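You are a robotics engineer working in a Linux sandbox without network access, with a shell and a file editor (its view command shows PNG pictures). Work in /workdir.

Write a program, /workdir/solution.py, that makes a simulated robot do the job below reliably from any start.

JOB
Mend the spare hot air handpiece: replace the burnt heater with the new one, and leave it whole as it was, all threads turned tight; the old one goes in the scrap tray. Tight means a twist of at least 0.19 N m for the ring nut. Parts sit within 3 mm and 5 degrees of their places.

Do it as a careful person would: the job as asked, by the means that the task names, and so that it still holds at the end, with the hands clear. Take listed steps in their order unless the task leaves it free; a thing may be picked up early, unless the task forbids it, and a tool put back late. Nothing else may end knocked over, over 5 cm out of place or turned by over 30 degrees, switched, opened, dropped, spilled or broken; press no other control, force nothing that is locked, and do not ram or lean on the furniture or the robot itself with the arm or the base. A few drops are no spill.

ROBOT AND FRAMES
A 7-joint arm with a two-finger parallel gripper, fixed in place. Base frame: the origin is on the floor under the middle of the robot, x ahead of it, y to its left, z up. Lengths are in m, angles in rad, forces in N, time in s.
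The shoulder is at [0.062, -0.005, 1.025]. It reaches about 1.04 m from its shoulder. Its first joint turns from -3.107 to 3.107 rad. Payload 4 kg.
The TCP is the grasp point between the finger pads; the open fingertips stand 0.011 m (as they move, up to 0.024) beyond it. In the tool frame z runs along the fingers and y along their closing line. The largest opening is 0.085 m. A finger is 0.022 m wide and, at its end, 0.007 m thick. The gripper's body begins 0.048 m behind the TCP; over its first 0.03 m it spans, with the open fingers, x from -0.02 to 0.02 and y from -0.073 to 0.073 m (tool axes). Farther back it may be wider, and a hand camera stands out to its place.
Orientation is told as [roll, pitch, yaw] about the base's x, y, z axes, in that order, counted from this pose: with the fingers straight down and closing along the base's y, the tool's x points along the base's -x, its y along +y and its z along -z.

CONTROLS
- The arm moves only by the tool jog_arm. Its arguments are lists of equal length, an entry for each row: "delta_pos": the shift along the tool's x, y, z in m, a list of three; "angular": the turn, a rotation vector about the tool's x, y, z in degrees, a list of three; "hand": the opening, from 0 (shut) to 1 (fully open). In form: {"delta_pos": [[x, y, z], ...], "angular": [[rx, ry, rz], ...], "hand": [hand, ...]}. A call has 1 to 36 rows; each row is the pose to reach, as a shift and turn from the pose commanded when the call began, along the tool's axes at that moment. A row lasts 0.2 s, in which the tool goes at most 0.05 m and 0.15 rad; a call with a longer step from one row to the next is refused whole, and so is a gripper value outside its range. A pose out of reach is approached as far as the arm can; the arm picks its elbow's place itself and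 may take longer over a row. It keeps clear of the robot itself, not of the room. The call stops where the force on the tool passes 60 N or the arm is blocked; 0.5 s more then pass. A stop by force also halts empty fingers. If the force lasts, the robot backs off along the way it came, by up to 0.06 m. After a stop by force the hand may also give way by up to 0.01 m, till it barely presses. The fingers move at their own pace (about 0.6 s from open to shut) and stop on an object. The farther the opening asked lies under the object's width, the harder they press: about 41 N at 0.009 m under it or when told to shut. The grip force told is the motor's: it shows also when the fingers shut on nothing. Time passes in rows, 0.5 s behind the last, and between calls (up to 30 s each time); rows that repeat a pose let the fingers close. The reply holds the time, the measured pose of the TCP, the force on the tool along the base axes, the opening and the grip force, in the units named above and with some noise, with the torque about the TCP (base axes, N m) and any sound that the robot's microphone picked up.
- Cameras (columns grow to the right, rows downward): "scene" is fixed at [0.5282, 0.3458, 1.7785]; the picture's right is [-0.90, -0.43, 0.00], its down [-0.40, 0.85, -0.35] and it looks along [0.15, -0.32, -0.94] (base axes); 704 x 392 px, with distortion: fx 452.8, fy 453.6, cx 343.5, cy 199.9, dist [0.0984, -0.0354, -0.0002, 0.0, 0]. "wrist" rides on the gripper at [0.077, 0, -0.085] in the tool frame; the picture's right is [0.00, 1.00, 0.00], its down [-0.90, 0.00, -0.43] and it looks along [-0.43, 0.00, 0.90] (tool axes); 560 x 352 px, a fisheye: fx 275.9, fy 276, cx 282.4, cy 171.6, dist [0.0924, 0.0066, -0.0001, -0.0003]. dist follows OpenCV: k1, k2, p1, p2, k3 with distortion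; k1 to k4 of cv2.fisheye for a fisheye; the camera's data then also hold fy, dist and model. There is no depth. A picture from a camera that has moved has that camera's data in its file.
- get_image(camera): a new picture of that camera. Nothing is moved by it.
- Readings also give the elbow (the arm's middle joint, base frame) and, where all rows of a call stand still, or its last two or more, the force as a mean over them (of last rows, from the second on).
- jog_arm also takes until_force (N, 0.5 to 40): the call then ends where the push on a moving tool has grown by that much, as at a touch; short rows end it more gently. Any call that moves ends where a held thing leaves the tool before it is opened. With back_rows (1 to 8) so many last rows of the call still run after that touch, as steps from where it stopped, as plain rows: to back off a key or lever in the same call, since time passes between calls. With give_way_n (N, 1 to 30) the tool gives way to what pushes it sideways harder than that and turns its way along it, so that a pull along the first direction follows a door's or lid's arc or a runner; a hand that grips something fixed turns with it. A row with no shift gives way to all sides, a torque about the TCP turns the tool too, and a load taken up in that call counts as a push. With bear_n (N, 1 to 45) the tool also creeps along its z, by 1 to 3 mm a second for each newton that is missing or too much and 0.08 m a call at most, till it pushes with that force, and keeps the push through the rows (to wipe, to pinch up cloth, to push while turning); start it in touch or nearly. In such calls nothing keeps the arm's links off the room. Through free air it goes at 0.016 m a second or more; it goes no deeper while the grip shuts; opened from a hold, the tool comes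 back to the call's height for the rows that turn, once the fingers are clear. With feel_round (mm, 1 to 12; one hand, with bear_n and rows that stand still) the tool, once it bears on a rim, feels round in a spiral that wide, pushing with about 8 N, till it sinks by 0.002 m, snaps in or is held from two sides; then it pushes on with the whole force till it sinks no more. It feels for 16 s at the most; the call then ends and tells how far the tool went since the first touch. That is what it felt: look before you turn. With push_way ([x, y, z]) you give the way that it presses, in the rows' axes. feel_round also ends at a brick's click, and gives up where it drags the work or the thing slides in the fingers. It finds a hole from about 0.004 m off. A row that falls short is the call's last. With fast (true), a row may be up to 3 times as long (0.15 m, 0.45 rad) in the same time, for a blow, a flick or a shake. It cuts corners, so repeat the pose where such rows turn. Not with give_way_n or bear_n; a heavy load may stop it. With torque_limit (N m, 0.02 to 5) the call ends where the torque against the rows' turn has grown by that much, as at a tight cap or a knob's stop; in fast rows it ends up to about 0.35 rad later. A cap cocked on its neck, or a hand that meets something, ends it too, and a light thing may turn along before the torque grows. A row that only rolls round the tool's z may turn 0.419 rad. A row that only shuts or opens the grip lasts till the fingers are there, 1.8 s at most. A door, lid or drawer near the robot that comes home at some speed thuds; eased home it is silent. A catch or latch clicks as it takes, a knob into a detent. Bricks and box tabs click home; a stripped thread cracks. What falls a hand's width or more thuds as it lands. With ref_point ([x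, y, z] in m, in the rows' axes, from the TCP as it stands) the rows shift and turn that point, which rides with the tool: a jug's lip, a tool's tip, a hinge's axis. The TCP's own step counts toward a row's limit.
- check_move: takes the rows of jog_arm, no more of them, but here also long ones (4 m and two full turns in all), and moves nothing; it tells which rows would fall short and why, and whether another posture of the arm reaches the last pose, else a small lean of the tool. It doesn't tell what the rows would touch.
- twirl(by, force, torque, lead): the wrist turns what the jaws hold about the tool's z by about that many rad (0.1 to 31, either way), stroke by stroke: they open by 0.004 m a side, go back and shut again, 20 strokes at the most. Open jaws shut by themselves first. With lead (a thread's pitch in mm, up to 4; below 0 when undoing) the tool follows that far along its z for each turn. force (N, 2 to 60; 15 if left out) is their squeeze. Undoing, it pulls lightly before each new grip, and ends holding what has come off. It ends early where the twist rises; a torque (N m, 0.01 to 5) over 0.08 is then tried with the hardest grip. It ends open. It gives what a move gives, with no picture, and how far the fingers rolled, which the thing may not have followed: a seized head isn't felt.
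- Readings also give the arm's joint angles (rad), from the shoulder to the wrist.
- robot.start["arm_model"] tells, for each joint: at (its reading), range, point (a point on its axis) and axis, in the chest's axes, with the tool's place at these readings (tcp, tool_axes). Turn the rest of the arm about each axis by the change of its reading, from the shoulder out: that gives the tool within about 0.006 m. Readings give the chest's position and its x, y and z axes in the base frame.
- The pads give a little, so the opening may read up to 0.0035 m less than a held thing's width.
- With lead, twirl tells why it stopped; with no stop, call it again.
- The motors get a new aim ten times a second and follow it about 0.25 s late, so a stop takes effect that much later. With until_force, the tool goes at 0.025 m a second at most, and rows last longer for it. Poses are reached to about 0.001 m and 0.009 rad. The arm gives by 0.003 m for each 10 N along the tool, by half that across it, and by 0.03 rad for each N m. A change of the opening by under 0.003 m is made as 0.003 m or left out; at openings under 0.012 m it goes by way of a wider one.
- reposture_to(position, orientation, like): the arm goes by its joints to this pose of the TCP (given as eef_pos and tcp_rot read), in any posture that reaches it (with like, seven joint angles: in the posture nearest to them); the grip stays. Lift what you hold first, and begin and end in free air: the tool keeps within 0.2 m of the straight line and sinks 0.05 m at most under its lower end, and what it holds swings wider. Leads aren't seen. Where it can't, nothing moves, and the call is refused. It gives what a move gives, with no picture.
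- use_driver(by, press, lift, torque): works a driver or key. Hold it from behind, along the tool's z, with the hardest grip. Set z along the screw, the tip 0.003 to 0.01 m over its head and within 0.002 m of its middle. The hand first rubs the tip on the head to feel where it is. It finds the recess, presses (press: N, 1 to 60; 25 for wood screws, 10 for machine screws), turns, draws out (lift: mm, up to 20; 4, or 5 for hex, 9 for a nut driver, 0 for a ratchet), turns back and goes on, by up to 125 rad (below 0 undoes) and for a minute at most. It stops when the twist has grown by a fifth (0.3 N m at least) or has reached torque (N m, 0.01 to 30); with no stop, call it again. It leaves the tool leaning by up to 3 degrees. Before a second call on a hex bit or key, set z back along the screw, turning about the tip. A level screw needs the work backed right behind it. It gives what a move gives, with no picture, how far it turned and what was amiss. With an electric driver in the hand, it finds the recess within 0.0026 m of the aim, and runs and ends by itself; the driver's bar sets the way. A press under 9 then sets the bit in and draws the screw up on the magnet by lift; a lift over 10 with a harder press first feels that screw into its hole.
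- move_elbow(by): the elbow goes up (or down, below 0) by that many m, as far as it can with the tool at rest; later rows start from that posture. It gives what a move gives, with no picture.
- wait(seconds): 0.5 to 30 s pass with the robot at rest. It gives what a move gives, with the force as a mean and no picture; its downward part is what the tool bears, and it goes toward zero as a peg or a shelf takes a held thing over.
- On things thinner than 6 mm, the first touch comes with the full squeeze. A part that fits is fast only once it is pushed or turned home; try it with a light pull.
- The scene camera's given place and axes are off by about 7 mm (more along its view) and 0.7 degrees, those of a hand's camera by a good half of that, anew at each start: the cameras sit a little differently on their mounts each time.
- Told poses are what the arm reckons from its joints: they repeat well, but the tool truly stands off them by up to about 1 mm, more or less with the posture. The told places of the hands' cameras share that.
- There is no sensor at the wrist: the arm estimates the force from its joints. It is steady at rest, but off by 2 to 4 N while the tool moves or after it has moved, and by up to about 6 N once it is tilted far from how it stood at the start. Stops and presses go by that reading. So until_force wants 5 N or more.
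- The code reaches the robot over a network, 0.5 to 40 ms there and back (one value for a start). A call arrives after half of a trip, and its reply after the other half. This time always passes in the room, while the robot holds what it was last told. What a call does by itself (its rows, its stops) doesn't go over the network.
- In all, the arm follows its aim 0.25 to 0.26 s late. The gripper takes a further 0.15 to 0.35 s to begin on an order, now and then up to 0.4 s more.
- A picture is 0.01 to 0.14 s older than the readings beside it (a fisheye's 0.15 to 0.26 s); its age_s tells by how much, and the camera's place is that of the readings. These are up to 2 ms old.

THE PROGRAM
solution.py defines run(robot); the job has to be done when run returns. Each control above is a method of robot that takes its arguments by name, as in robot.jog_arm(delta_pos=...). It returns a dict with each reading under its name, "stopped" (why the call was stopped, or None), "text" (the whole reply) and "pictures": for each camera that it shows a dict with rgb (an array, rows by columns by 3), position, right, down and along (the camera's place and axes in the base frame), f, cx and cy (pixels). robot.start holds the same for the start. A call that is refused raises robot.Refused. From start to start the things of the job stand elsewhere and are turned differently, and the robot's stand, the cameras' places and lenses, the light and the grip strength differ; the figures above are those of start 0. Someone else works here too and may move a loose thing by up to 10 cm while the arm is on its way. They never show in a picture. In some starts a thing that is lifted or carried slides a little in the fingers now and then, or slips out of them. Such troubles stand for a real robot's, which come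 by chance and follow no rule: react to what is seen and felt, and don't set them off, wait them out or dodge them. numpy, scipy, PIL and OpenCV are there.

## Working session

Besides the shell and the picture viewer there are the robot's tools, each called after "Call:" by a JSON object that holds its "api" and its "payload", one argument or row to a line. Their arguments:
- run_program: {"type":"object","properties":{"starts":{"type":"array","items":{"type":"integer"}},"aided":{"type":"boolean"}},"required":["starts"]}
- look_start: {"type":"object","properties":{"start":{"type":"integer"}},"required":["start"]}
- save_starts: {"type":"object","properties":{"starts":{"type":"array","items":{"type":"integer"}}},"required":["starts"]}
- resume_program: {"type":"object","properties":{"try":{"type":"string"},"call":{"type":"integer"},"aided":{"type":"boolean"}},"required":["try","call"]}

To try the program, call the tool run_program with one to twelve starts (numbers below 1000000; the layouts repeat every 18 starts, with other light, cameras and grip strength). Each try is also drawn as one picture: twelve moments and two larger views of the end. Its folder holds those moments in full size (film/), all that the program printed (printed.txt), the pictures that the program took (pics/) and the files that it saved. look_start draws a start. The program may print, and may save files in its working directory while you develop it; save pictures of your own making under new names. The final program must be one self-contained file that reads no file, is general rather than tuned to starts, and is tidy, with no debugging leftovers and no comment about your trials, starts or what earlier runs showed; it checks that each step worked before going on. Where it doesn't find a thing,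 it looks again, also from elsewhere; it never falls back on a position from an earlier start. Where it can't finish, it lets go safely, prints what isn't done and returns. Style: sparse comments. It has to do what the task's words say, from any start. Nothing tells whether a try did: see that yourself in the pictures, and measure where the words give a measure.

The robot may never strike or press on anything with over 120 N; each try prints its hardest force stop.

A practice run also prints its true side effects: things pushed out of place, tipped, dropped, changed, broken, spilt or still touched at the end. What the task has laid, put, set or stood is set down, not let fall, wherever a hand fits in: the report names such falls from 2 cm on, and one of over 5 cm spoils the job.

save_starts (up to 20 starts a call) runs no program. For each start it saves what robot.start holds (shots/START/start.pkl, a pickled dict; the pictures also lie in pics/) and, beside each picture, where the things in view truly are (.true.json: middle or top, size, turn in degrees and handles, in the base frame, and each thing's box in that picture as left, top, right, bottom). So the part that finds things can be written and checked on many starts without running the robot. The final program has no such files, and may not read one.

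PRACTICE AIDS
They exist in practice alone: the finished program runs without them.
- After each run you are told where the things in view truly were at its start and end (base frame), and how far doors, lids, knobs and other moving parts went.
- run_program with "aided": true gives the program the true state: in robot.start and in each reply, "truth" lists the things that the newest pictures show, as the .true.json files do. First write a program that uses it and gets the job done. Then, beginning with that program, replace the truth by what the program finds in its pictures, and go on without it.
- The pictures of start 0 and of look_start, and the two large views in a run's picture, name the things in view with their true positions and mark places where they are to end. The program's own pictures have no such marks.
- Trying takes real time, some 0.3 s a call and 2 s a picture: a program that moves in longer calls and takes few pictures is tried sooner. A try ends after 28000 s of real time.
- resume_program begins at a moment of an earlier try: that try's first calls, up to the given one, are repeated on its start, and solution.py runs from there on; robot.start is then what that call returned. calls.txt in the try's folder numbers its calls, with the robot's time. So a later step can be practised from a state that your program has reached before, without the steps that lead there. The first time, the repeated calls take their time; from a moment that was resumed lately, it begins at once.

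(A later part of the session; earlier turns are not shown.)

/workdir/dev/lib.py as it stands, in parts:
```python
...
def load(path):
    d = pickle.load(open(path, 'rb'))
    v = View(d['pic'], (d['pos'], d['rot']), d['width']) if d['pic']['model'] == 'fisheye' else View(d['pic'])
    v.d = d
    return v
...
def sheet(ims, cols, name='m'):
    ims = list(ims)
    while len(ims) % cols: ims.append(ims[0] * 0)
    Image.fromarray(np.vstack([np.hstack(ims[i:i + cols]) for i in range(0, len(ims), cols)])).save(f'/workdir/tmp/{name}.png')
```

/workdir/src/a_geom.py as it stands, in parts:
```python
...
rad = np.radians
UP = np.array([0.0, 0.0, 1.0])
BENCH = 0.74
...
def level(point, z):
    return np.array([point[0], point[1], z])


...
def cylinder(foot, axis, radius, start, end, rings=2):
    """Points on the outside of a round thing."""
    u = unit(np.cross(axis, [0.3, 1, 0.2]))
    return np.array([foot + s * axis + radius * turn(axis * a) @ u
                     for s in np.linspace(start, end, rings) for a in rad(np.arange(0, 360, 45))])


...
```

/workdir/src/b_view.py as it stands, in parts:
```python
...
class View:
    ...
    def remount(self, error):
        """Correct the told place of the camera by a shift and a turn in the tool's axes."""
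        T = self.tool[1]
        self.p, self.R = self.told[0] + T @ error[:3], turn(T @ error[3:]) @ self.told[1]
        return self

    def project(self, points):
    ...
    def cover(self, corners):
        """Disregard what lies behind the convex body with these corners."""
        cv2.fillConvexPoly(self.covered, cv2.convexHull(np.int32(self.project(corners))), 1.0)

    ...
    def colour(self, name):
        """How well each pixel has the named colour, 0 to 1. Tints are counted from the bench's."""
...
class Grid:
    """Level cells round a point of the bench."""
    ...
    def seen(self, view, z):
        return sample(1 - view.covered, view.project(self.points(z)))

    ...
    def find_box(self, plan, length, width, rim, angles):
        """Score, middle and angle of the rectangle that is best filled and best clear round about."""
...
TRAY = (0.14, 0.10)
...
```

```bash
cd /workdir && cat src/b2_fit.py dev/dbg.py dev/lib.py dev/mont.py dev/mock.py dev/x4.py
```

```text
# ---------------------------------------------------------------- fitting outlines

def signal(view, name):
    r, g, b = np.moveaxis(view.soft, 2, 0)
    if name == 'white':
        red, yellow = -view.tint[..., 0], view.tint[..., 1]
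        return 200 * np.clip(np.minimum(red, np.minimum(0.2 - 0.7 * (red - 0.25), 0.3 - 0.8 * yellow)), 0, 0.2)
    return {'red': r - g, 'blue': b - r, 'dark': -g}[name]


def plate_outline(view, middle, angle):
    """Points on the plate's outline, with the directions along it and away from it."""
    points, along, outward = [], [], []
    for k in range(4):
        n, t = heading(angle + k * np.pi / 2), heading(angle + (k + 1) * np.pi / 2)
        edge = middle + n * PLATE[k % 2] / 2
        facing = (view.told[0] - edge) @ n > 0
        for s in np.linspace(-0.04, 0.04, 15):
            points.append(level(edge + s * t, BENCH if facing else PLATE_Z))
            along.append(t)
            outward.append(n)
    return np.array(points), np.array(along), np.array(outward)


def rod_outline(view, origin, axis, start, end, radius, count=8):
    """The same for the two flanks of a round rod, from `start` to `end` along its axis."""
    middles = origin + np.linspace(start, end, count)[:, None] * axis
    sight = view.p - origin - axis * ((view.p - origin) @ axis)
    sine = radius / np.linalg.norm(sight)
    flanks = [sine * unit(sight) + s * np.sqrt(1 - sine ** 2) * unit(np.cross(axis, sight)) for s in (-1, 1)]
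    return (np.vstack([middles + radius * f for f in flanks]), np.tile(axis, (2 * count, 1)),
            np.repeat(flanks, count, axis=0))


def find_edges(view, image, outline, reach, least):
    """Where `image` falls most steeply across an outline: places, normals, and which of them count."""
    points, along, outward = outline
    uv = view.project(points)
    t = view.project(points + 1e-4 * along) - uv
    n = np.column_stack([t[:, 1], -t[:, 0]]) / np.linalg.norm(t, axis=1)[:, None]
    n *= np.sign(np.sum(n * (view.project(points + 1e-4 * outward) - uv), axis=1))[:, None]
    steps = np.arange(-reach - 3, reach + 3.01, 0.25)
    places = uv[:, None] + steps[None, :, None] * n[:, None]
    fall = -ndimage.gaussian_filter1d(sample(image, places), 4, axis=1, order=1, mode='nearest')[:, 11:-11] * 4
    rows, k = np.arange(len(uv)), np.clip(fall.argmax(axis=1), 1, fall.shape[1] - 2)
    a, b, c = fall[rows, k - 1], fall[rows, k], fall[rows, k + 1]
    good = (b > least) & (b >= a) & (b >= c) & view.inside(places[:, 0]) & view.inside(places[:, -1])
    offset = steps[11:-11][k] + 0.125 * np.clip((a - c) / np.minimum(a - 2 * b + c, -1e-6), -1, 1)
    return uv + offset[:, None] * n, n, good & ~view.hidden(uv)


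def fit(guess, outlines, prior, reaches):
    """Fit parameters to the edges. `outlines(x)` lists (view, image, outline, least contrast); `prior(x)` gives
    further residuals. Gives the parameters and, for each outline, the share of its points that agree."""
    x = np.array(guess, float)
    for reach in reaches:
        edges = [find_edges(view, image, outline, reach, least) for view, image, outline, least in outlines(x)]

        def misses(x):
            return [np.sum((view.project(outline[0]) - uv) * n, axis=1)
                    for (view, _, outline, _), (uv, n, _) in zip(outlines(x), edges)]

        def residuals(x):
            soft = 0.4 + 0.15 * reach
            near = np.concatenate([m[good] for m, (_, _, good) in zip(misses(x), edges)]) / soft
            return np.concatenate([soft * np.sign(near) * np.sqrt(np.log1p(near ** 2)), prior(x)])

        x = least_squares(residuals, x, x_scale=1e-3, diff_step=None, max_nfev=8, method='trf').x
    return x, np.array([np.mean(good & (abs(m) < 1)) for m, (_, _, good) in zip(misses(x), edges)])


def handpiece_outlines(view, images, middle, angle):
    found = [(view, images['red'], plate_outline(view, middle, angle), 5)]
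    if view.told[0][2] > 1.08:
        return found
    foot = level(middle, 0)
    return found + [(view, images['blue'], rod_outline(view, foot, UP, 0.840, 0.856, 0.0212), 5),
                    (view, images['dark'], rod_outline(view, foot, UP, 0.866, 0.892, 0.0186), 5),
                    (view, images['dark'], rod_outline(view, foot, UP, 0.795, 0.820, 0.0182), 3)]


def fit_handpiece(views, middle, angles, doubt):
    """The handpiece's axis and turn, the hand camera's error on its mount, and how well they agree."""
    images = [{name: signal(view, name) for name in ('red', 'blue', 'dark')} for view in views]

    def outlines(x):
        return [outline for view, image in zip(views, images)
                for outline in handpiece_outlines(view.remount(x[3:]), image, level(x[:2], BENCH), x[2])]

    def prior(x):
        return np.r_[(x[:2] - middle[:2]) / doubt, x[3:] / [0.004, 0.004, 0.008, 0.01, 0.01, 0.01]]

    x, shares = max((fit(np.r_[middle[:2], angle, np.zeros(6)], outlines, prior, (18, 12, 7, 3, 2))
                     for angle in angles), key=lambda found: found[1].mean())
    return level(x[:2], BENCH), x[2], x[3:], shares.mean()


def end_outline(view, middle, away, radius, count=7):
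    """The outline of a rod's end, which faces `away`."""
    sight = view.p - middle
    far = unit(sight - away * (sight @ away)) * (-1 if sight @ away > 0 else 1)
    spokes = np.array([turn(away * a) @ far for a in np.linspace(-0.7, 0.7, count)])
    return middle + radius * spokes, np.cross(away, spokes), np.tile(away, (count, 1))


# middle: of its length; axis: from the brass pin to the top; agreement: with the pictures, 0 to 1.
Lying = namedtuple('Lying', 'middle axis agreement')
RESTING = rad(-2.8)


def sloping(angle, slope):
    return np.cos(slope) * heading(angle) + np.sin(slope) * UP


def fit_heater(views, middle, axis, flat=True, reaches=(6, 4, 2)):
    images = [signal(view, 'white') for view in views]

    def outlines(x):
        d = sloping(*x[3:])
        tip = x[:3] - d * HEATER.length / 2
        return [(view, image, outline, 2) for view, image in zip(views, images) for outline in (
            rod_outline(view, tip, d, 0.027, 0.06, 0.0073, 12), rod_outline(view, tip, d, 0.0072, 0.0085, 0.0107, 2),
            end_outline(view, tip + d * HEATER.length, d, 0.008), end_outline(view, tip + d * 0.0062, -d, 0.0107))]

    def prior(x):
        return np.array([(x[2] - BENCH - 0.009) / 0.0002, (x[4] - RESTING) / 0.004]) / (1 if flat else 50)

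    x, shares = fit(np.r_[middle, bearing(axis), np.arcsin(axis[2])], outlines, prior, reaches)
    return Lying(x[:3], sloping(*x[3:]), shares.mean())


def brass(view, heater):
    """How clearly the pin shows at its end of the heater."""
    across = unit(np.cross(heater.axis, UP))
    pin = np.array([[heater.middle - s * heater.axis + t * across for t in np.arange(-0.005, 0.0051, 0.001)]
                    for s in np.arange(0.028, 0.046, 0.001)])
    return ndimage.uniform_filter(sample(view.colour('gold'), view.project(pin)), 3).max()


def find_heater(view, grid, allowed):
    found = []
    for middle, angle in white_rods(view, grid, allowed):
        for turned in (0, np.pi):
            axis = sloping(angle + turned, RESTING)
            heater = max((fit_heater([view], middle + shift * heading(angle), axis) for shift in (-0.004, 0.004)),
                         key=lambda fitted: fitted.agreement)
            found.append((heater.agreement + 0.3 * brass(view, heater), heater))
    score, heater = max(found, key=lambda pair: pair[0], default=(0, None))
    return heater if score > 0.7 else None


def marks(part, towards):
    """Colours with the points, from the foot of a standing part, that should and should not show them."""
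    def ring(radius, heights, angles):
        return [radius * heading(towards + rad(a)) + z * UP for z in heights for a in angles]

    if part is BARREL:
        return [('blue', ring(0.021, (0.003, 0.012, 0.02), (-60, -30, 0, 30, 60)),
                 ring(0.025, (0.008, 0.016), (-90, 90)) + ring(0.024, (0,), (-30, 0, 30)) + ring(0.0186, (0.04,), (0,)))]
    return [('tan', ring(0.0105, (0.004, 0.02, 0.036), (-45, 0, 45)),
             ring(0.0135, (0.01, 0.03), (-90, 90)) + ring(0.0135, (0,), (-30, 0, 30))),
            ('pink', ring(0.0083, (0.072,), range(0, 360, 45)), ring(0.0125, (0.072,), range(90, 271, 30)))]


def find_standing(view, part, near, within):
    """The foot of the barrel or sleeve that stands about `near`, and how well it shows."""
    colours = {name: view.colour(name) * (1 - view.covered) for name, _, _ in marks(part, 0)}
    foot = near
    for grid in (lambda: Grid(near, within, 0.002), lambda: Grid(foot, 0.006, 0.0004)):
        feet = grid().points(near[2]).reshape(-1, 1, 3)
        score = np.mean([sample(colours[name], view.project(feet + on)).mean(axis=1)
                         - sample(colours[name], view.project(feet + off)).mean(axis=1)
                         for name, on, off in marks(part, bearing(view.p - foot))], axis=0)
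        foot = feet[score > score.max() - 0.04, 0]
        foot = foot[np.linalg.norm(foot - feet[score.argmax()], axis=1) < 0.01].mean(axis=0)
    return foot, score.max()


import pickle, inspect
np.set_printoptions(precision=4, suppress=True, linewidth=200)
TRUTH = {}
LAST = {}
NPIC = [0]
NCALL = [0]
ARM = [None]
def out(*a):
    with open('log.txt', 'a') as f: print(*a, file=f)
def LOG(arm):
    ARM[0] = arm
    r = arm.reply
    NCALL[0] += 1
    with open('replies.txt', 'a') as f:
        print(NCALL[0], r['clock'], '>'.join(x.function for x in inspect.stack(0)[2:8][::-1] if x.function not in ('rows', 'follow', 'run', 'do', '<module>')), np.array(r['eef_pos']) * 1000, 'cmd', (arm.p * 1000).round(1), 'F', r['force'], 'M', r['moment'], r['grip_width'], r['grip_force'], 'q', r['joint angles'], 'stopped' if r['stopped'] else '', file=f)
    q = np.array(r['joint angles']); c = joints(arm.pos, arm.rot, arm.flip)
    if c is not None and np.abs(q - c).max() > LAST.get('dq', 0.25) + 0.1:
        LAST['dq'] = np.abs(q - c).max(); out('   posture', r['clock'], q, c)
    for x in r['text'].split('\n'):
        k = x.split(':')[0]
        if k not in ('clock', 'eef_pos', 'tcp_rot', 'force', 'moment', 'grip_width', 'grip_force', 'joint angles', 'elbow', 'chest position', 'chest axes', 'mean force') and not x.startswith('joints allow') and 'as much as was asked' not in x and 'by the amount asked' not in x and x.strip():
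            out('   !!', r['clock'], x[:200], r['eef_pos'], r['grip_width'])
def SAVE(arm, reply, picture):
    TRUTH.clear(); TRUTH.update({t['name']: t for t in reply.get('truth') or []})
    NPIC[0] += 1; NCALL[0] += 1
    name = inspect.stack()[2].function
    h = arm.hold
    pickle.dump({'pic': picture, 'pos': arm.pos, 'rot': arm.rot, 'truth': dict(TRUTH), 'mount': arm.mount, 'width': arm.width, 'clock': arm.reply['clock'], 'hold': h and (h.part.name, h.foot, h.axis)}, open(f'{NPIC[0]:02d}_{name}.pkl', 'wb'))
    mine = {'barrel': ('steel barrel', 'heat guard', 'ring nut', 'air nozzle'), 'sleeve': ('mica sleeve', 'air guide'), 'heater': ('new heater', 'burnt heater')}
    for n, t in TRUTH.items():
        if 'centre' not in t: continue
        c = np.array(t['centre'])
        if h and n in mine[h.part.name] and np.linalg.norm(c - arm.pos) < 0.09 and (n != 'new heater' or 'burnt heater' not in TRUTH or np.linalg.norm(c - arm.pos) < np.linalg.norm(TRUTH['burnt heater']['centre'] - arm.pos)):
            if n in ('steel barrel', 'mica sleeve', 'new heater', 'burnt heater'):
                e = arm.rot.T @ (c - arm.pos) - h.foot - h.axis * {'barrel': 0.051, 'sleeve': 0.0315, 'heater': 0.034}[h.part.name]
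                e = np.array([e @ h.axis, e[1], e @ np.cross(h.axis, [0, 1, 0])]) * 1000
                dt = t['tilt'] - np.degrees(np.arccos(np.clip((arm.rot @ h.axis)[2], -1, 1)))
                say('SLID' if np.abs(e).max() > 1.8 or abs(dt) > 1.2 else 'held', name, n, e.round(1), 'tilt', round(dt, 1), arm.width)
            LAST.pop(n, None)
            continue
        if n in LAST and np.linalg.norm(c - LAST[n][0]) > 0.007 and not any(n in v for k, v in mine.items() if k == LAST.get('held')):
            say('MOVED', n, LAST[n], c, t['tilt'])
        LAST[n] = (c, NPIC[0])
    LAST['held'] = h and h.part.name
def say(*a):
    out(f'[{ARM[0].reply["clock"] if ARM[0] else 0:6.1f}|{NPIC[0]:02d}]', *[round(float(x), 4) if isinstance(x, (float, np.floating)) else x for x in a])
def truth(*names):
    return '; '.join(f"{n} {t['centre']} {t['tilt']}" for n, t in TRUTH.items() if 'centre' in t and any(k in n for k in names) and n not in ('leaflet', 'heater stand', 'blue tape gun'))

def KEEP(job, name):
    d = {k: v for k, v in job.__dict__.items() if k in ('middle', 'angle', 'work', 'arc', 'undone', 'nut_top', 'tray')}
    h = job.arm.hold
    pickle.dump(dict(job=d, heater=job.heater and tuple(job.heater), parked={k.name: v for k, v in job.parked.items()}, bare=job.bench.bare, corner=job.bench.grid.corner, posts=job.bench.posts,
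                     arm={k: getattr(job.arm, k) for k in ('p', 'R', 'opening', 'heater_fast', 'mount')}, hold=h and dict(h.__dict__, part=h.part.name), call=NCALL[0]), open(f'state_{name}.pk', 'wb'))
    say('KEEP', name, 'call', NCALL[0])
def RESTORE(robot, path):
    s = pickle.load(open(path, 'rb')); job = Job(robot); parts = {p.name: p for p in (BARREL, SLEEVE, HEATER)}
    job.__dict__.update(s['job']); job.arm.__dict__.update(s['arm']); job.heater = s['heater'] and Lying(*s['heater'])
    job.parked = {parts[k]: v for k, v in s['parked'].items()}
    job.bench = Bench(job.middle); job.bench.grid.xy += s['corner'] - job.bench.grid.corner; job.bench.grid.corner = s['corner']
    job.bench.bare, job.bench.posts = s['bare'], s['posts']; job.bench.update()
    if s['hold']:
        job.arm.hold = Hold.__new__(Hold); job.arm.hold.__dict__.update(s['hold'], part=parts[s['hold']['part']])
    NCALL[0] = s['call']
    return job
import pickle, glob, sys, time
from PIL import Image
for f in ['a_geom','b_view','b2_fit','c_map']:
    exec(open(f'/workdir/src/{f}.py').read())
np.set_printoptions(precision=4, suppress=True, linewidth=170)
def load(path):
    d = pickle.load(open(path, 'rb'))
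    v = View(d['pic'], (d['pos'], d['rot']), d['width']) if d['pic']['model'] == 'fisheye' else View(d['pic'])
    v.d = d
    return v
def draw(view, sets, sc=2):
    im = cv2.resize(view.rgb, None, fx=sc, fy=sc, interpolation=cv2.INTER_CUBIC)
    for uv, col in sets:
        for u in np.reshape(uv, (-1, 2)):
            if np.all(np.abs(u) < 5000): cv2.circle(im, tuple(np.int32(np.rint(((u + 0.5) * sc - 0.5) * 16))), 16, col, -1, cv2.LINE_AA, 4)
    return im
def sheet(ims, cols, name='m'):
    ims = list(ims)
    while len(ims) % cols: ims.append(ims[0] * 0)
    Image.fromarray(np.vstack([np.hstack(ims[i:i + cols]) for i in range(0, len(ims), cols)])).save(f'/workdir/tmp/{name}.png')
import sys,pickle,numpy as np,cv2
from PIL import Image
# usage: mont.py out run scale cols names...
out,run,sc,cols=sys.argv[1],sys.argv[2],float(sys.argv[3]),int(sys.argv[4])
ims=[]
for n in sys.argv[5:]:
    im=np.array(Image.open(f'{run}/{n}').convert('RGB')) if n.endswith('.png') else pickle.load(open(f'{run}/{n}.pkl','rb'))['pic']['rgb']
    im=cv2.resize(im,(int(560*sc),int(352*sc)),interpolation=cv2.INTER_CUBIC); cv2.putText(im,n[-22:],(4,14),0,0.5,(255,0,0),1); ims.append(im)
while len(ims)%cols: ims.append(ims[0]*0)
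Image.fromarray(np.vstack([np.hstack(ims[i:i+cols]) for i in range(0,len(ims),cols)])).save(f'tmp/{out}.png')
import warnings; warnings.simplefilter('ignore')
import sys, pickle, json, glob, os, traceback, time
os.environ['OMP_NUM_THREADS']='1'
os.chdir('/workdir/tmp')
src=open('/workdir/solution.py').read()
def trial(args):
    n, seed = args
    G={}; exec(src, G); globals().update({k:v for k,v in G.items() if not k.startswith('__')})
    log=[]; G['out']=lambda *a: log.append(' '.join(map(str,a))); G['SAVE']=lambda *a: None
    rng=np.random.default_rng(seed)
    start=pickle.load(open(f'/workdir/shots/{n}/start.pkl','rb'))
    T={t['name']:t for t in json.load(open(glob.glob(f'/workdir/shots/{n}/**/*scene.true.json',recursive=True)[0]))['things']}
    class Robot:
        class Refused(Exception): pass
        def __init__(s):
            s.start=start; s.p=np.array(start['eef_pos']); s.R=Rotation.from_euler('xyz',start['tcp_rot']).as_matrix()@TOOL_DOWN
            s.part=None; s.flip=1; s.w=0.085; s.t=0; s.least=9; s.flips=0
        def reply(s,text=''):
            q=joints(s.p,s.R,s.flip)
            return dict(eef_pos=s.p.tolist(),tcp_rot=Rotation.from_matrix(s.R@TOOL_DOWN).as_euler('xyz').tolist(),grip_width=s.w,grip_force=27,stopped=None,text=text,clock=s.t,force=[0,0,0],moment=[0,0,0],pictures=start['pictures'],**{'joint angles':[0,0,0,0,0,s.flip,0] if q is None else q})
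        def jog_arm(s,delta_pos,angular,hand,**k):
            assert 1<=len(hand)<=36
            p0,R0=s.p,s.R
            for d,a,h in zip(delta_pos,angular,hand):
                p,R=p0+R0@d,R0@turn(rad(a))
                assert np.linalg.norm(p-s.p)<0.05 and np.linalg.norm(rotvec(R@s.R.T))<0.15,'step'
                s.least=min(s.least,leeway([(s.p,s.R),(p,R)],s.flip))
                s.p,s.R=p,R; s.t+=0.2
            s.t+=0.5
            f=[x.function for x in inspect.stack()[:7]]
            s.w=hand[-1]*0.085
            if any('nut' in x for x in f): s.w=max(s.w,0.042)
            elif s.w<0.018: s.w=s.part.width-0.0006
            return s.reply('heard: snap' if 'press_heater' in f else 'heard: pop' if 'draw_off' in f and s.part is HEATER else '')
        def reposture_to(s,position,orientation,like):
            s.p=np.array(position); s.R=Rotation.from_euler('xyz',orientation).as_matrix()@TOOL_DOWN; s.flip=np.sign(like[5]); s.t+=2; s.flips+=1
            return s.reply()
        def wait(s,seconds): s.t+=1; return s.reply()
        def get_image(s,camera): return s.reply()
    r=Robot(); job=Job(r); arm=job.arm
    scene=View(start['pictures']['scene']); mid=level(next(T[k] for k in ('ring nut','steel barrel','air nozzle','heat guard') if k in T)['centre'],BENCH)
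    H=np.array(T['new heater']['centre']) if 'new heater' in T else mid+[0.1,0.1,0.009]
    tray=(level(T['scrap tray']['centre'],BENCH),rad(T['scrap tray']['yaw'])) if 'scrap tray' in T else (mid+[0.03,0.2,0],0.3)
    state={'h':Lying(level(H,0.749),sloping(rng.uniform(-np.pi,np.pi),RESTING),1.0)}
    fp=G['find_plate']; G['find_plate']=lambda v,g: fp([scene],g) if v[0].tool is None else (mid,0)
    G['fit_handpiece']=lambda *a:(mid,0,np.zeros(6),1); G['find_tray']=lambda *a: tray
    G['find_standing']=lambda v,part,foot,w:(foot,1); G['fit_heater']=lambda *a: state['h']
    Job.heater_in=lambda s,*a: state['h']; Job.nut_holds=lambda *a: True; Job.centre_on=lambda *a: None
    add=Bench.add; Bench.add=lambda s,v: add(s,v) if v.tool is None else None
    hg=Job.heater_grip; Job.heater_grip=lambda s,h,views=(),spoilt=(): hg(s,h,(),spoilt)
    la=Job.lay_aside
    def lay_aside(s): la(s); state['h']=Lying(s.heater.middle,sloping(bearing(s.heater.axis),RESTING),1.0); log.append('RELAY')
    Job.lay_aside=lay_aside
    co=Job.close_on
    def close_on(s,part,*a): r.part=part; return co(s,part,*a)
    Job.close_on=close_on
    def lower(s,z,force=5): s.move(s.p+(z+0.006-s.foot[2])*UP); return s.foot
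    Arm.lower=lower
    t=time.time()
    try: job.do(); res='ok'
    except Failure as e: res='FAIL '+str(e)+' in '+'>'.join(f.name for f in traceback.extract_tb(e.__traceback__))
    except Exception: res=traceback.format_exc()[-900:]
    h=state['h']
    return f'{n} {seed} {res} t {r.t:.0f} cpu {time.time()-t:.0f} least {r.least:.2f} flips {r.flips} relay {log.count("RELAY")} r {np.hypot(*H[:2]):.2f} '+' '.join(l[11:60] for l in log if '] grip' in l)[:150]
if __name__=='__main__':
    from multiprocessing import Pool
    with Pool(2,maxtasksperchild=1) as p:
        for x in p.imap(trial,[(n,n+int(sys.argv[1])) for n in (map(int,sys.argv[2:]) if sys.argv[2:] else range(18))]): print(x,flush=True)

def run(robot):
    job = Job(robot); arm = job.arm
    job.survey(); job.undo_nut(); KEEP(job, 'nut')
    def wave(n):
        arm.move(level(arm.p, 1.1)); home = arm.pose
        for k in range(n):
            for j in range(2):
                at = level(SHOULDER + 0.5 * heading(bearing(job.middle - SHOULDER) + 0.5 * (-1) ** j), 1.08 + 0.05 * j)
                arm.move(at, side(bearing(at - SHOULDER) + rad(125), arm.hold.tilt))
            arm.move(*home); arm.look()
    for part in (BARREL, SLEEVE):
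        job.draw_off(part, part.rims[0][0]); wave(12); job.park(); KEEP(job, part.name)
```

```bash
cd /workdir && ls runs | tail -30 && ls runs/024_start41 && cat runs/024_start41/log.txt | cut -c1-220
```

```text
017_start1
017_start12
017_start14
017_start28
017_start5
017_start8
018_start2
019_start2
020_start1
020_start2
020_start4
020_start9
021_start2
022_start2
023_start2
024_start36
024_start38
024_start41
024_start44
025_start36
026_start36
027_start36
027_start41
027_start46
027_start52
028_start41
029_start38
029_start41
029_start44
029_start47
01_view_from.pkl
02_view_from.pkl
03_view_from.pkl
04_view_from.pkl
05_view_from.pkl
06_take.pkl
07_draw_off.pkl
08_park.pkl
09_park.pkl
10_take.pkl
11_draw_off.pkl
12_park.pkl
13_park.pkl
14_take.pkl
15_draw_off.pkl
16_scrap_old_heater.pkl
17_scrap_old_heater.pkl
18_scrap_old_heater.pkl
19_search.pkl
20_scrap_old_heater.pkl
21_scrap_old_heater.pkl
22_study_heater.pkl
23_study_heater.pkl
24_pick_heater.pkl
25_pick_heater.pkl
26_put_in.pkl
27_study_heater.pkl
28_study_heater.pkl
29_pick_heater.pkl
30_pick_heater.pkl
31_put_in.pkl
32_fetch.pkl
33_fetch.pkl
34_take.pkl
35_put_in.pkl
36_put_back.pkl
37_fetch.pkl
38_fetch.pkl
39_take.pkl
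40_put_in.pkl
41_put_back.pkl
42_view_from.pkl
calls.txt
film
film.png
log.txt
pics
printed.txt
solution.py
   posture 20.2 [ 0.021  0.122 -0.41   1.702 -1.518  0.394  0.126] [ 0.3867  0.1023  0.      1.7128 -1.5597  0.4469  0.1302]
[  34.8|05] handpiece [0.6657 0.0492 0.74  ] [ 0.001  -0.0005  0.0007 -0.0046  0.0121 -0.0005] 0.8869 new heater [0.798, 0.07, 0.749] 93; ring nut [0.665, 0.049, 0.849] 0; scrap tray [0.711, 0.221, 0.755] 0
[  34.8|05] heater Lying(middle=array([0.7993, 0.0708, 0.749 ]), axis=array([ 0.5458,  0.8365, -0.049 ]), agreement=np.float64(0.9375)) tray (array([0.7137, 0.2172, 0.74  ]), np.float64(0.6981317007977318))
[  34.8|05] arc 90.0 170.0
[  48.2|05] centre [0.6652 0.0495 0.74  ] [-0.5512  0.2341]
[  63.3|05] centre [0.6652 0.0495 0.74  ] [0.0408 0.0098]
[  93.8|05] centre [0.6652 0.0493 0.74  ] [-0.0147 -0.1342]
[ 141.5|05] undone 2.8889 risen 0.0001 32.7
[ 151.6|05] undone 3.1111 risen 0.0054 31.1
[ 151.6|05] centre [0.6652 0.0495 0.74  ] [0.0085 0.1465]
[ 151.6|05] mount [ 0.0006 -0.0005  0.0003 -0.0057  0.0121  0.0009]
[ 168.4|06] held take steel barrel [0.1 0.3 0.2] tilt -0.0 0.0248
   !! 169.9 heard: pop [0.6607, 0.0537, 0.9327] 0.0248
   !! 173.0 heard: snap [0.6613, 0.0536, 1.0295] 0.0248
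[ 174.1|07] held draw_off steel barrel [0.8 0.  0.3] tilt -0.0 0.0248
[ 174.1|07] park [ 0.5652 -0.0305  0.74  ] 125.0
[ 177.8|08] held park steel barrel [ 1.  -0.1  0.2] tilt -0.3 0.0248
[ 181.3|08] stands [ 0.5628 -0.029   0.7403] [ 0.5628 -0.029   0.7403] [1.2, -1.7, 1.0]
[ 185.6|09] parked [ 1.7895 -1.9368  0.    ] 0.9123 steel barrel [0.563, -0.03, 0.791] 0
[ 191.1|10] held take mica sleeve [ 0.5 -0.3 -0.5] tilt -0.2 0.0209
[ 196.3|11] held draw_off mica sleeve [-0.1  0.   0.1] tilt -0.3 0.0205
[ 196.3|11] park [0.5052 0.0495 0.74  ] 125.0
[ 200.1|12] held park mica sleeve [ 0.5  0.  -1.1] tilt -0.1 0.0205
[ 203.5|12] stands [0.5052 0.0496 0.7401] [0.5048 0.049  0.7402] [1.9, -1.3, -0.2]
[ 207.6|13] parked [-0.4471  1.5294 -0.    ] 0.999 mica sleeve [0.504, 0.049, 0.771] 0
[ 214.9|14] held take burnt heater [-0.   0.3  0.2] tilt -0.1 0.0155
   !! 216.4 heard: pop [0.6546, 0.061, 0.8988] 0.0155
[ 218.5|15] held draw_off burnt heater [-0.   0.5  0. ] tilt -0.1 0.0155
[ 236.3|16] held scrap_old_heater burnt heater [ 0.6 -0.3 -0.9] tilt 0.1 0.0151
[ 236.3|16] tray (array([0.7017, 0.1992, 0.74  ]), np.float64(2.3736477827122884)) scrap tray [0.711, 0.221, 0.755] 0
   posture 238.8 [ 0.393  0.939  0.513  0.469 -0.501  1.672 -2.473] [ 0.284   0.9292  0.      0.4579 -0.0709  1.6356 -2.5896]
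[ 251.0|17] SLID scrap_old_heater burnt heater [ 0.3 -0.4  2.2] tilt 2.2 0.0151
[ 251.0|17] tray (array([0.7017, 0.2172, 0.74  ]), np.float64(0.6981317007977318)) scrap tray [0.711, 0.221, 0.755] 0
[ 265.6|18] SLID scrap_old_heater burnt heater [0.5 0.2 2.4] tilt 1.8 0.0151
[ 265.6|18] tray None scrap tray [0.711, 0.221, 0.755] 0
[ 271.5|19] SLID search burnt heater [-0.3  0.1  2.8] tilt 2.1 0.0151
[ 271.5|19] search scrap tray (array([0.7137, 0.2202, 0.74  ]), np.float64(0.6981317007977318))
[ 277.3|20] SLID scrap_old_heater burnt heater [ 0.4 -0.7  2.9] tilt 2.0 0.0151
[ 277.3|20] tray (array([0.7107, 0.2172, 0.74  ]), np.float64(0.6981317007977318)) scrap tray [0.711, 0.221, 0.755] 0
[ 281.7|20] laid [0.0015 0.0008 0.0039]
[ 286.2|21] laid new heater [0.798, 0.07, 0.749] 93; burnt heater [0.715, 0.221, 0.753] 93; scrap tray [0.711, 0.221, 0.755] 0
[ 286.2|21] grip (95, -5, np.float64(0.0)) 0.027 0.041
[ 300.6|23] study Lying(middle=array([0.7989, 0.0691, 0.749 ]), axis=array([ 0.547 ,  0.8357, -0.0489]), agreement=np.float64(0.7857142857142857)) new heater [0.798, 0.07, 0.749] 93
[ 300.6|23] fits Lying(middle=array([0.7984, 0.0695, 0.7491]), axis=array([ 0.5479,  0.8352, -0.0486]), agreement=np.float64(0.7626488095238095)) Lying(middle=array([0.798 , 0.0702, 0.7523]), axis=array([ 0.5486,  0.8346
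[ 300.6|23] grip (95, -5, np.float32(0.0)) 0.027 0.041
[ 312.4|23] at heater [-0.096   0.0017  0.1383] [-0.7, 1.3, 1.6]
[ 314.9|24] held pick_heater new heater [-0.6 -0.   0.1] tilt 0.2 0.0155
[ 317.7|25] held pick_heater new heater [-0.7  0.5 -0.3] tilt 0.2 0.0155
[ 317.7|25] picked [-0.0406  0.      0.0142] 94.9057
[ 317.7|25] hold 0.0393 0.0062
[ 332.2|26] SLID put_in new heater [-1.1  0.3  1.5] tilt 4.9 0.0151
[ 336.5|26] hop [0. 0.] [  0.0892   0.2908 856.0361] False
[ 345.4|26] hop [-0.7 -0.1] [ -0.9308  -0.6897 855.9875] False
[ 349.3|26] hop [ 0.8 -0.1] [  0.8427   0.1129 855.8893] False
[ 357.3|26] hop [-0.7  0.1] [ -0.0014   0.742  855.9111] False
[ 364.0|26] hop [-0.9  0.1] [ -0.8197   0.206  855.9709] False
[ 370.8|26] hop [ 0.2 -0.4] [  0.699    0.1949 855.8683] False
[ 377.6|26] hop [ 0.  -0.5] [  0.8478  -0.6343 855.9532] False
[ 386.1|26] hop [-0.2 -0.4] [ -0.5327  -0.0661 855.8483] False
[ 390.7|26] hop [-1.7  0.1] [ -1.641    0.2745 856.0892] False
[ 394.5|26] hop [ 1.8 -0. ] [  2.3216  -0.4261 855.8179] False
[ 399.1|26] hop [1.6 0.3] [  1.7823   0.4551 855.7002] False
[ 403.8|26] hop [-0.  -0.6] [ -0.7916  -1.276  855.9891] False
[ 409.8|26] hop [ 0.1 -0.6] [  0.2503  -0.2301 855.9309] False
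[ 415.8|26] hop [-1.9 -0.3] [ -1.7142  -0.8942 855.9714] False
[ 424.6|26] hop [-2.1  0.1] [ -2.294    0.3871 856.189 ] False
[ 433.4|26] hop [ 1.5 -0.4] [  1.4907   0.5055 855.9135] False
[ 439.4|26] hop [-1.   0.6] [ -1.0437   0.5987 856.0785] False
[ 443.4|26] hop [ 1.4 -0.7] [  1.861   -0.3194 855.8002] False
[ 449.4|26] hop [ 0.2 -0.9] [  0.3223  -0.9692 855.8888] False
[ 456.7|26] hop [-0.7 -0.4] [ -0.581   -0.6493 855.9307] False
[ 461.4|26] hop [-2.5 -0.4] [ -2.0738  -0.5623 855.9888] False
[ 468.1|26] hop [0.3 0.9] [  0.333    0.8092 856.0008] False
[ 473.4|26] hop [ 1.3 -0.9] [  1.5035  -1.0839 856.0008] False
[ 480.1|26] hop [2.9 0.4] [  2.9067   0.31   855.4236] False
[ 484.9|26] hop [-3.1 -0.1] [ -2.9052  -0.1862 856.0361] False
[ 493.0|26] hop [-1.2  1.1] [ -1.2139   1.515  855.9306] False
[ 498.9|26] hop [-1.2  0.2] [ -1.2187   0.1071 855.6893] False
[ 505.0|26] hop [1.4 1.3] [  1.7773   0.8828 855.9536] False
[ 510.4|26] hop [ 0.8 -0.3] [  1.0975  -0.3327 855.6607] False
[ 519.1|26] hop [-2.5  1. ] [ -3.21     1.27   856.1133] False
[ 541.5|26] laid [0.0021 0.     0.0036]
[ 544.9|26] grip (85, 0, np.float64(0.0)) 0.027 0.041
[ 551.0|28] study Lying(middle=array([ 0.5485, -0.1078,  0.749 ]), axis=array([-0.7432, -0.6673, -0.0488]), agreement=np.float64(0.668154761904762)) new heater [0.548, -0.11, 0.749] 93
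[ 551.0|28] fits Lying(middle=array([ 0.5489, -0.1085,  0.7491]), axis=array([-0.7337, -0.6778, -0.0483]), agreement=np.float64(0.5334821428571429)) Lying(middle=array([ 0.5483, -0.1096,  0.752 ]), axis=array([-0.7313, -
[ 551.0|28] grip (85, 0, np.float32(0.0)) 0.027 0.041
[ 560.4|28] at heater [-0.4957 -0.6179 -0.4021] [-3.0, 1.4, 1.2]
[ 563.0|29] SLID pick_heater new heater [0.4 0.1 3. ] tilt 5.6 0.0155
[ 565.6|30] SLID pick_heater new heater [ 0.1 -0.1  3. ] tilt 5.6 0.0151
[ 565.6|30] picked [-0.0417  0.      0.0158] 85.2294
[ 565.6|30] hold 0.0429 0.0116
[ 582.7|31] SLID put_in new heater [ 0.3 -0.3  3. ] tilt 4.9 0.0151
[ 589.5|31] hop [0. 0.] [  0.2158  -0.0564 847.5979] False
   !! 592.9 heard: snap [0.6562, 0.06, 0.8882] 0.0151
[ 592.9|31] pressed [-0.6411  0.5722 -0.4363] True
[ 599.7|32] fetch sleeve 0.13 [-0.1091  0.8727  0.    ] 0.9579 mica sleeve [0.504, 0.049, 0.771] 0
[ 602.4|33] fetch sleeve 0 [-0.3086  1.2857 -0.    ] 0.9984 mica sleeve [0.504, 0.049, 0.771] 0
[ 608.3|34] held take mica sleeve [ 0.5  0.6 -0.6] tilt -0.1 0.0205
[ 612.9|35] held put_in mica sleeve [ 0.4  0.2 -0.4] tilt 0.0 0.0205
[ 623.2|35] hop [0. 0.] [  0.2056   0.1951 857.8204] True
[ 628.8|36] back mica sleeve [0.665, 0.05, 0.89] 0; air guide [0.665, 0.05, 0.923] 0; new heater [0.665, 0.049, 0.88] 0
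[ 631.6|37] fetch barrel 0.13 [ 2.0909 -3.2     0.    ] 0.8946 steel barrel [0.563, -0.03, 0.791] 0
[ 634.3|38] fetch barrel 0 [ 1.648 -2.096 -0.   ] 0.895 steel barrel [0.563, -0.03, 0.791] 0
[ 644.6|39] held take steel barrel [-0.  -0.1  0.9] tilt -0.2 0.0248
[ 649.4|40] held put_in steel barrel [ 0.3 -0.2  0.4] tilt -0.1 0.0248
[ 661.5|40] hop [0. 0.] [ -0.6141  -0.1278 845.0976] True
[ 669.0|41] back steel barrel [0.666, 0.049, 0.896] 0; new heater [0.665, 0.049, 0.88] 0
[ 678.4|41] done 0.2222 None 0.39 -0.0611 32.8 0.8569
[ 685.9|41] done 0.4444 None 0.62 -0.0121 18.8 0.8545
[ 693.2|41] done 0.6667 None 0.35 0.015 18.6 0.8534
[ 700.3|41] done 0.8889 None 0.45 -0.0775 18.6 0.8527
[ 708.1|41] done 1.1111 None 0.21 -0.2715 19.2 0.8543
[ 716.3|41] done 1.3333 None 0.45 -0.0884 18.5 0.854
[ 724.9|41] done 1.5548 stopped 0.66 0.0 18.9 0.8535
[ 732.4|41] done 1.777 None 0.27 -0.1271 18.4 0.8525
[ 740.0|41] done 1.9993 None 0.46 -0.4601 18.1 0.8525
[ 747.2|41] done 2.2215 None 0.43 -0.2988 18.8 0.8519
[ 754.6|41] done 2.4437 None 0.31 -0.1161 17.8 0.8515
[ 762.2|41] done 2.6659 None 0.63 -0.2199 18.1 0.8513
[ 765.8|41] holds [[0.62, 0.75, 0.51, 0.48], [0.11, 0.07, -0.09, -0.07]]
[ 773.3|41] done 2.8882 None 0.38 -0.1271 18.5 0.8511
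[ 776.9|41] holds [[0.55, 0.5, 0.36, 0.62], [-0.29, -0.12, -0.05, 0.06]]
[ 784.3|41] done 3.0073 stopped 0.4 0.0 19.7 0.8506
[ 787.9|41] holds [[0.53, 0.72, 0.81, 0.92], [1.2, 1.44, 1.2, 1.17]]
[ 792.8|42] end steel barrel [0.666, 0.049, 0.896] 0; heat guard [0.665, 0.049, 0.879] 0; new heater [0.665, 0.049, 0.88] 0; ring nut [0.665, 0.049, 0.849] 0; air nozzle [0.666, 0.049, 0.953] 0; scrap tray [0.711, 0.221,
```

View /workdir/start0/pics/000_scene.png

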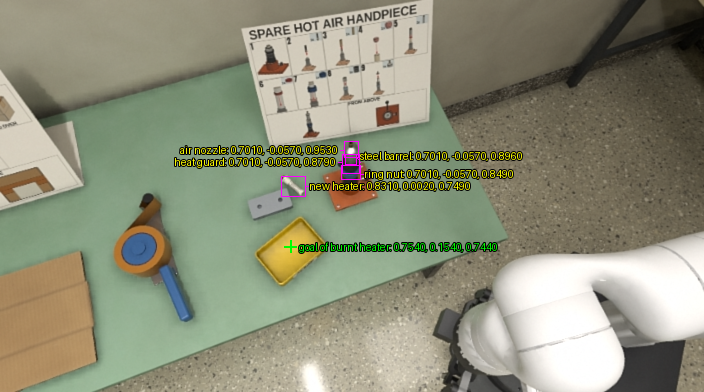

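```bash
cd /workdir && python3 dev/mont.py m runs 0.7 3 024_start44/16_scrap_old_heater 024_start44/18_scrap_old_heater 024_start44/20_scrap_old_heater 024_start38/16_scrap_old_heater 024_start38/18_scrap_old_heater 024_start41/16_scrap_old_heater 024_start41/17_scrap_old_heater 024_start41/18_scrap_old_heater 024_start41/20_scrap_old_heater; grep -h "tray" runs/024_start44/log.txt runs/024_start38/log.txt | cut -c1-200
```

```text
[  34.7|05] handpiece [ 0.6299 -0.0562  0.74  ] [ 0.0004 -0.0039  0.0004 -0.0058  0.0006  0.001 ] 0.8601 new heater [0.595, -0.125, 0.755] 103; ring nut [0.63, -0.057, 0.849] 0; scrap tray [0.708, 0.1
[  34.7|05] heater Lying(middle=array([ 0.5935, -0.1233,  0.749 ]), axis=array([-0.9886, -0.1422, -0.0487]), agreement=np.float64(0.8571428571428571)) tray (array([0.7059, 0.1358, 0.74  ]), np.float64
[ 243.4|16] tray None scrap tray [0.708, 0.141, 0.755] 0
[ 249.3|17] search scrap tray (array([0.7119, 0.1418, 0.74  ]), np.float64(0.8377580409572782))
[ 255.1|18] tray None scrap tray [0.708, 0.141, 0.755] 0
[ 261.0|19] search scrap tray (array([0.7119, 0.1418, 0.74  ]), np.float64(0.8377580409572782))
[ 266.9|20] tray None scrap tray [0.708, 0.141, 0.755] 0
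[ 272.7|21] search scrap tray (array([0.7119, 0.1418, 0.74  ]), np.float64(0.8377580409572782))
[ 278.6|22] tray None scrap tray [0.708, 0.141, 0.755] 0
[ 278.6|22] FAIL the scrap tray does not stay in its place
[  35.1|05] handpiece [ 0.6295 -0.0568  0.74  ] [-0.0034 -0.004   0.0022 -0.0015 -0.0077  0.001 ] 0.8807 new heater [0.667, 0.019, 0.749] 93; ring nut [0.63, -0.057, 0.849] 0; scrap tray [0.659, 0.164
[  35.1|05] heater Lying(middle=array([0.6674, 0.0183, 0.749 ]), axis=array([ 0.6876, -0.7245, -0.0487]), agreement=np.float64(0.9285714285714286)) tray (array([0.6615, 0.1632, 0.74  ]), np.float64(1.
[ 239.3|16] tray None scrap tray [0.659, 0.164, 0.755] 0
[ 244.7|17] search scrap tray (array([0.6645, 0.1632, 0.74  ]), np.float64(1.0471975511965976))
[ 250.1|18] tray None scrap tray [0.659, 0.164, 0.755] 0
[ 255.5|19] search scrap tray (array([0.6645, 0.1632, 0.74  ]), np.float64(1.0471975511965976))
[ 260.9|20] tray None scrap tray [0.659, 0.164, 0.755] 0
[ 266.4|21] search scrap tray (array([0.6645, 0.1632, 0.74  ]), np.float64(1.0471975511965976))
[ 271.8|22] tray None scrap tray [0.659, 0.164, 0.755] 0
[ 271.8|22] FAIL the scrap tray does not stay in its place
```

View /workdir/tmp/m.png

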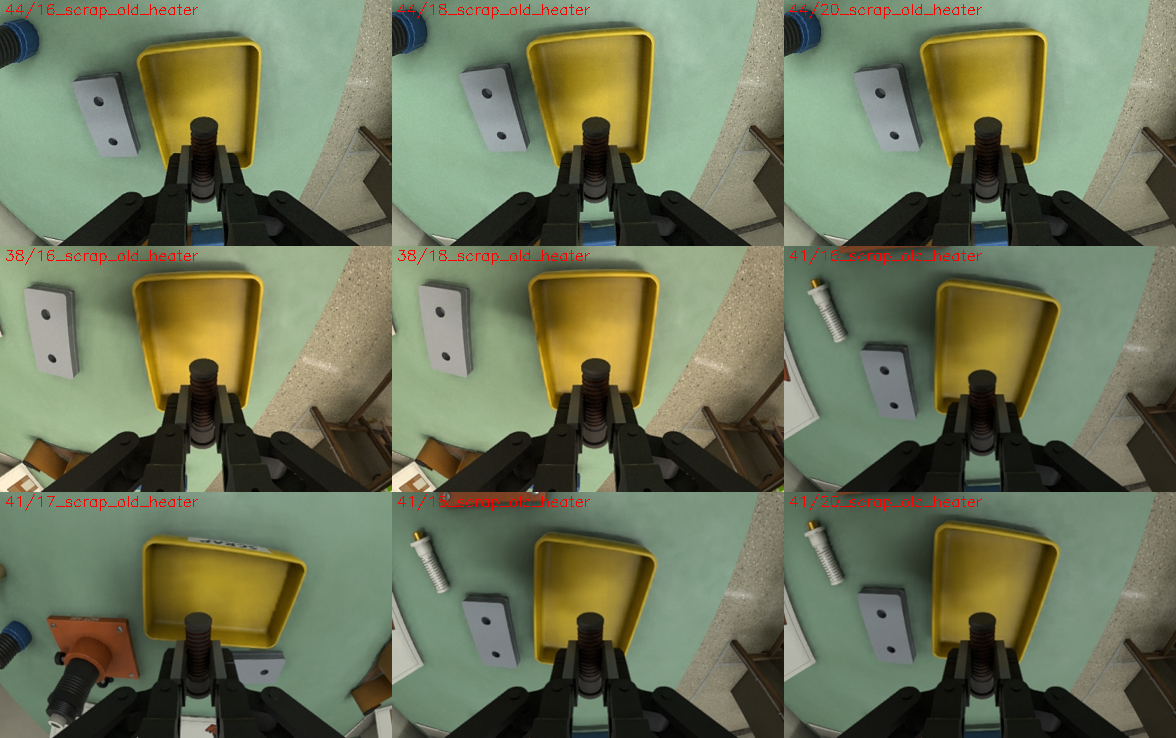

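```bash
cd /workdir && cat > dev/t7.py <<'E'
exec(open('dev/lib.py').read())
ims=[]
for f in ['024_start44/16','024_start44/18','024_start38/16','024_start38/18','024_start41/16','024_start41/17','024_start41/18','024_start41/20']:
    v=load(f'runs/{f}_scrap_old_heater.pkl'); d=v.d; v.remount(d['mount'])
    name,foot,axis=d['hold']; v.cover(cylinder(foot,axis,0.011,0,0.068,5)@d['rot'].T+d['pos'])
    T=d['truth']['scrap tray']; c=level(T['centre'],BENCH)
    g=Grid(c,0.22,0.003)
    plan=g.plan(v,'yellow',BENCH+0.022)+0.3*(1-g.seen(v,BENCH+0.022))
    print(f,g.find_box(plan,*TRAY,0.015,rad(np.arange(0,180,4))),T['yaw'],T.get('size'))
    uv=v.project(c+0.003*UP).astype(int); print('   tint',v.tint[uv[1]-40,uv[0]],v.tint[uv[1]-60,uv[0]-40])
    im=np.dstack([v.colour('yellow'),v.colour('yellow')*(1-v.covered),v.covered*0.6])*255
    ims.append(np.uint8(im))
sheet(ims,3)
E
python3 dev/t7.py
```

```text
024_start44/16 (0.46591830253601074, array([0.696, 0.117, 0.74 ]), np.float64(2.303834612632515)) -132.0 [0.14, 0.1, 0.03]
   tint [-0.343   1.0219 -0.4355] [-0.3813  1.2049 -0.8116]
024_start44/18 (0.492195188999176, array([0.708, 0.135, 0.74 ]), np.float64(0.8377580409572782)) -132.0 [0.14, 0.1, 0.03]
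   tint [-0.3359  0.9677 -0.4134] [-0.3648  1.063  -0.6671]
024_start38/16 (0.4597542881965637, array([0.662, 0.155, 0.74 ]), np.float64(1.0471975511965976)) -118.0 [0.14, 0.1, 0.03]
   tint [-0.3425  0.8633 -0.3882] [-0.3666  1.2825 -0.8853]
024_start38/18 (0.4761798679828644, array([0.662, 0.158, 0.74 ]), np.float64(1.0471975511965976)) -118.0 [0.14, 0.1, 0.03]
   tint [-0.342   0.7938 -0.3463] [-0.3738  1.2457 -0.8306]
024_start41/16 (0.5057393312454224, array([0.687, 0.212, 0.74 ]), np.float64(2.3736477827122884)) -140.0 [0.14, 0.1, 0.03]
   tint [-0.3574  0.8861 -0.3299] [-0.3862  1.1648 -0.8079]
024_start41/17 (0.6142599582672119, array([0.699, 0.218, 0.74 ]), np.float64(0.6981317007977318)) -140.0 [0.14, 0.1, 0.03]
   tint [-0.3545  0.9142 -0.2558] [-0.3758  0.9968 -0.6759]
024_start41/18 (0.4636247158050537, array([0.711, 0.215, 0.74 ]), np.float64(0.6981317007977318)) -140.0 [0.14, 0.1, 0.03]
   tint [-0.3627  0.9385 -0.4122] [-0.3852  1.2666 -0.9353]
024_start41/20 (0.5148981809616089, array([0.711, 0.218, 0.74 ]), np.float64(0.6981317007977318)) -140.0 [0.14, 0.1, 0.03]
   tint [-0.3598  0.8646 -0.3498] [-0.3821  1.2718 -0.8394]
```

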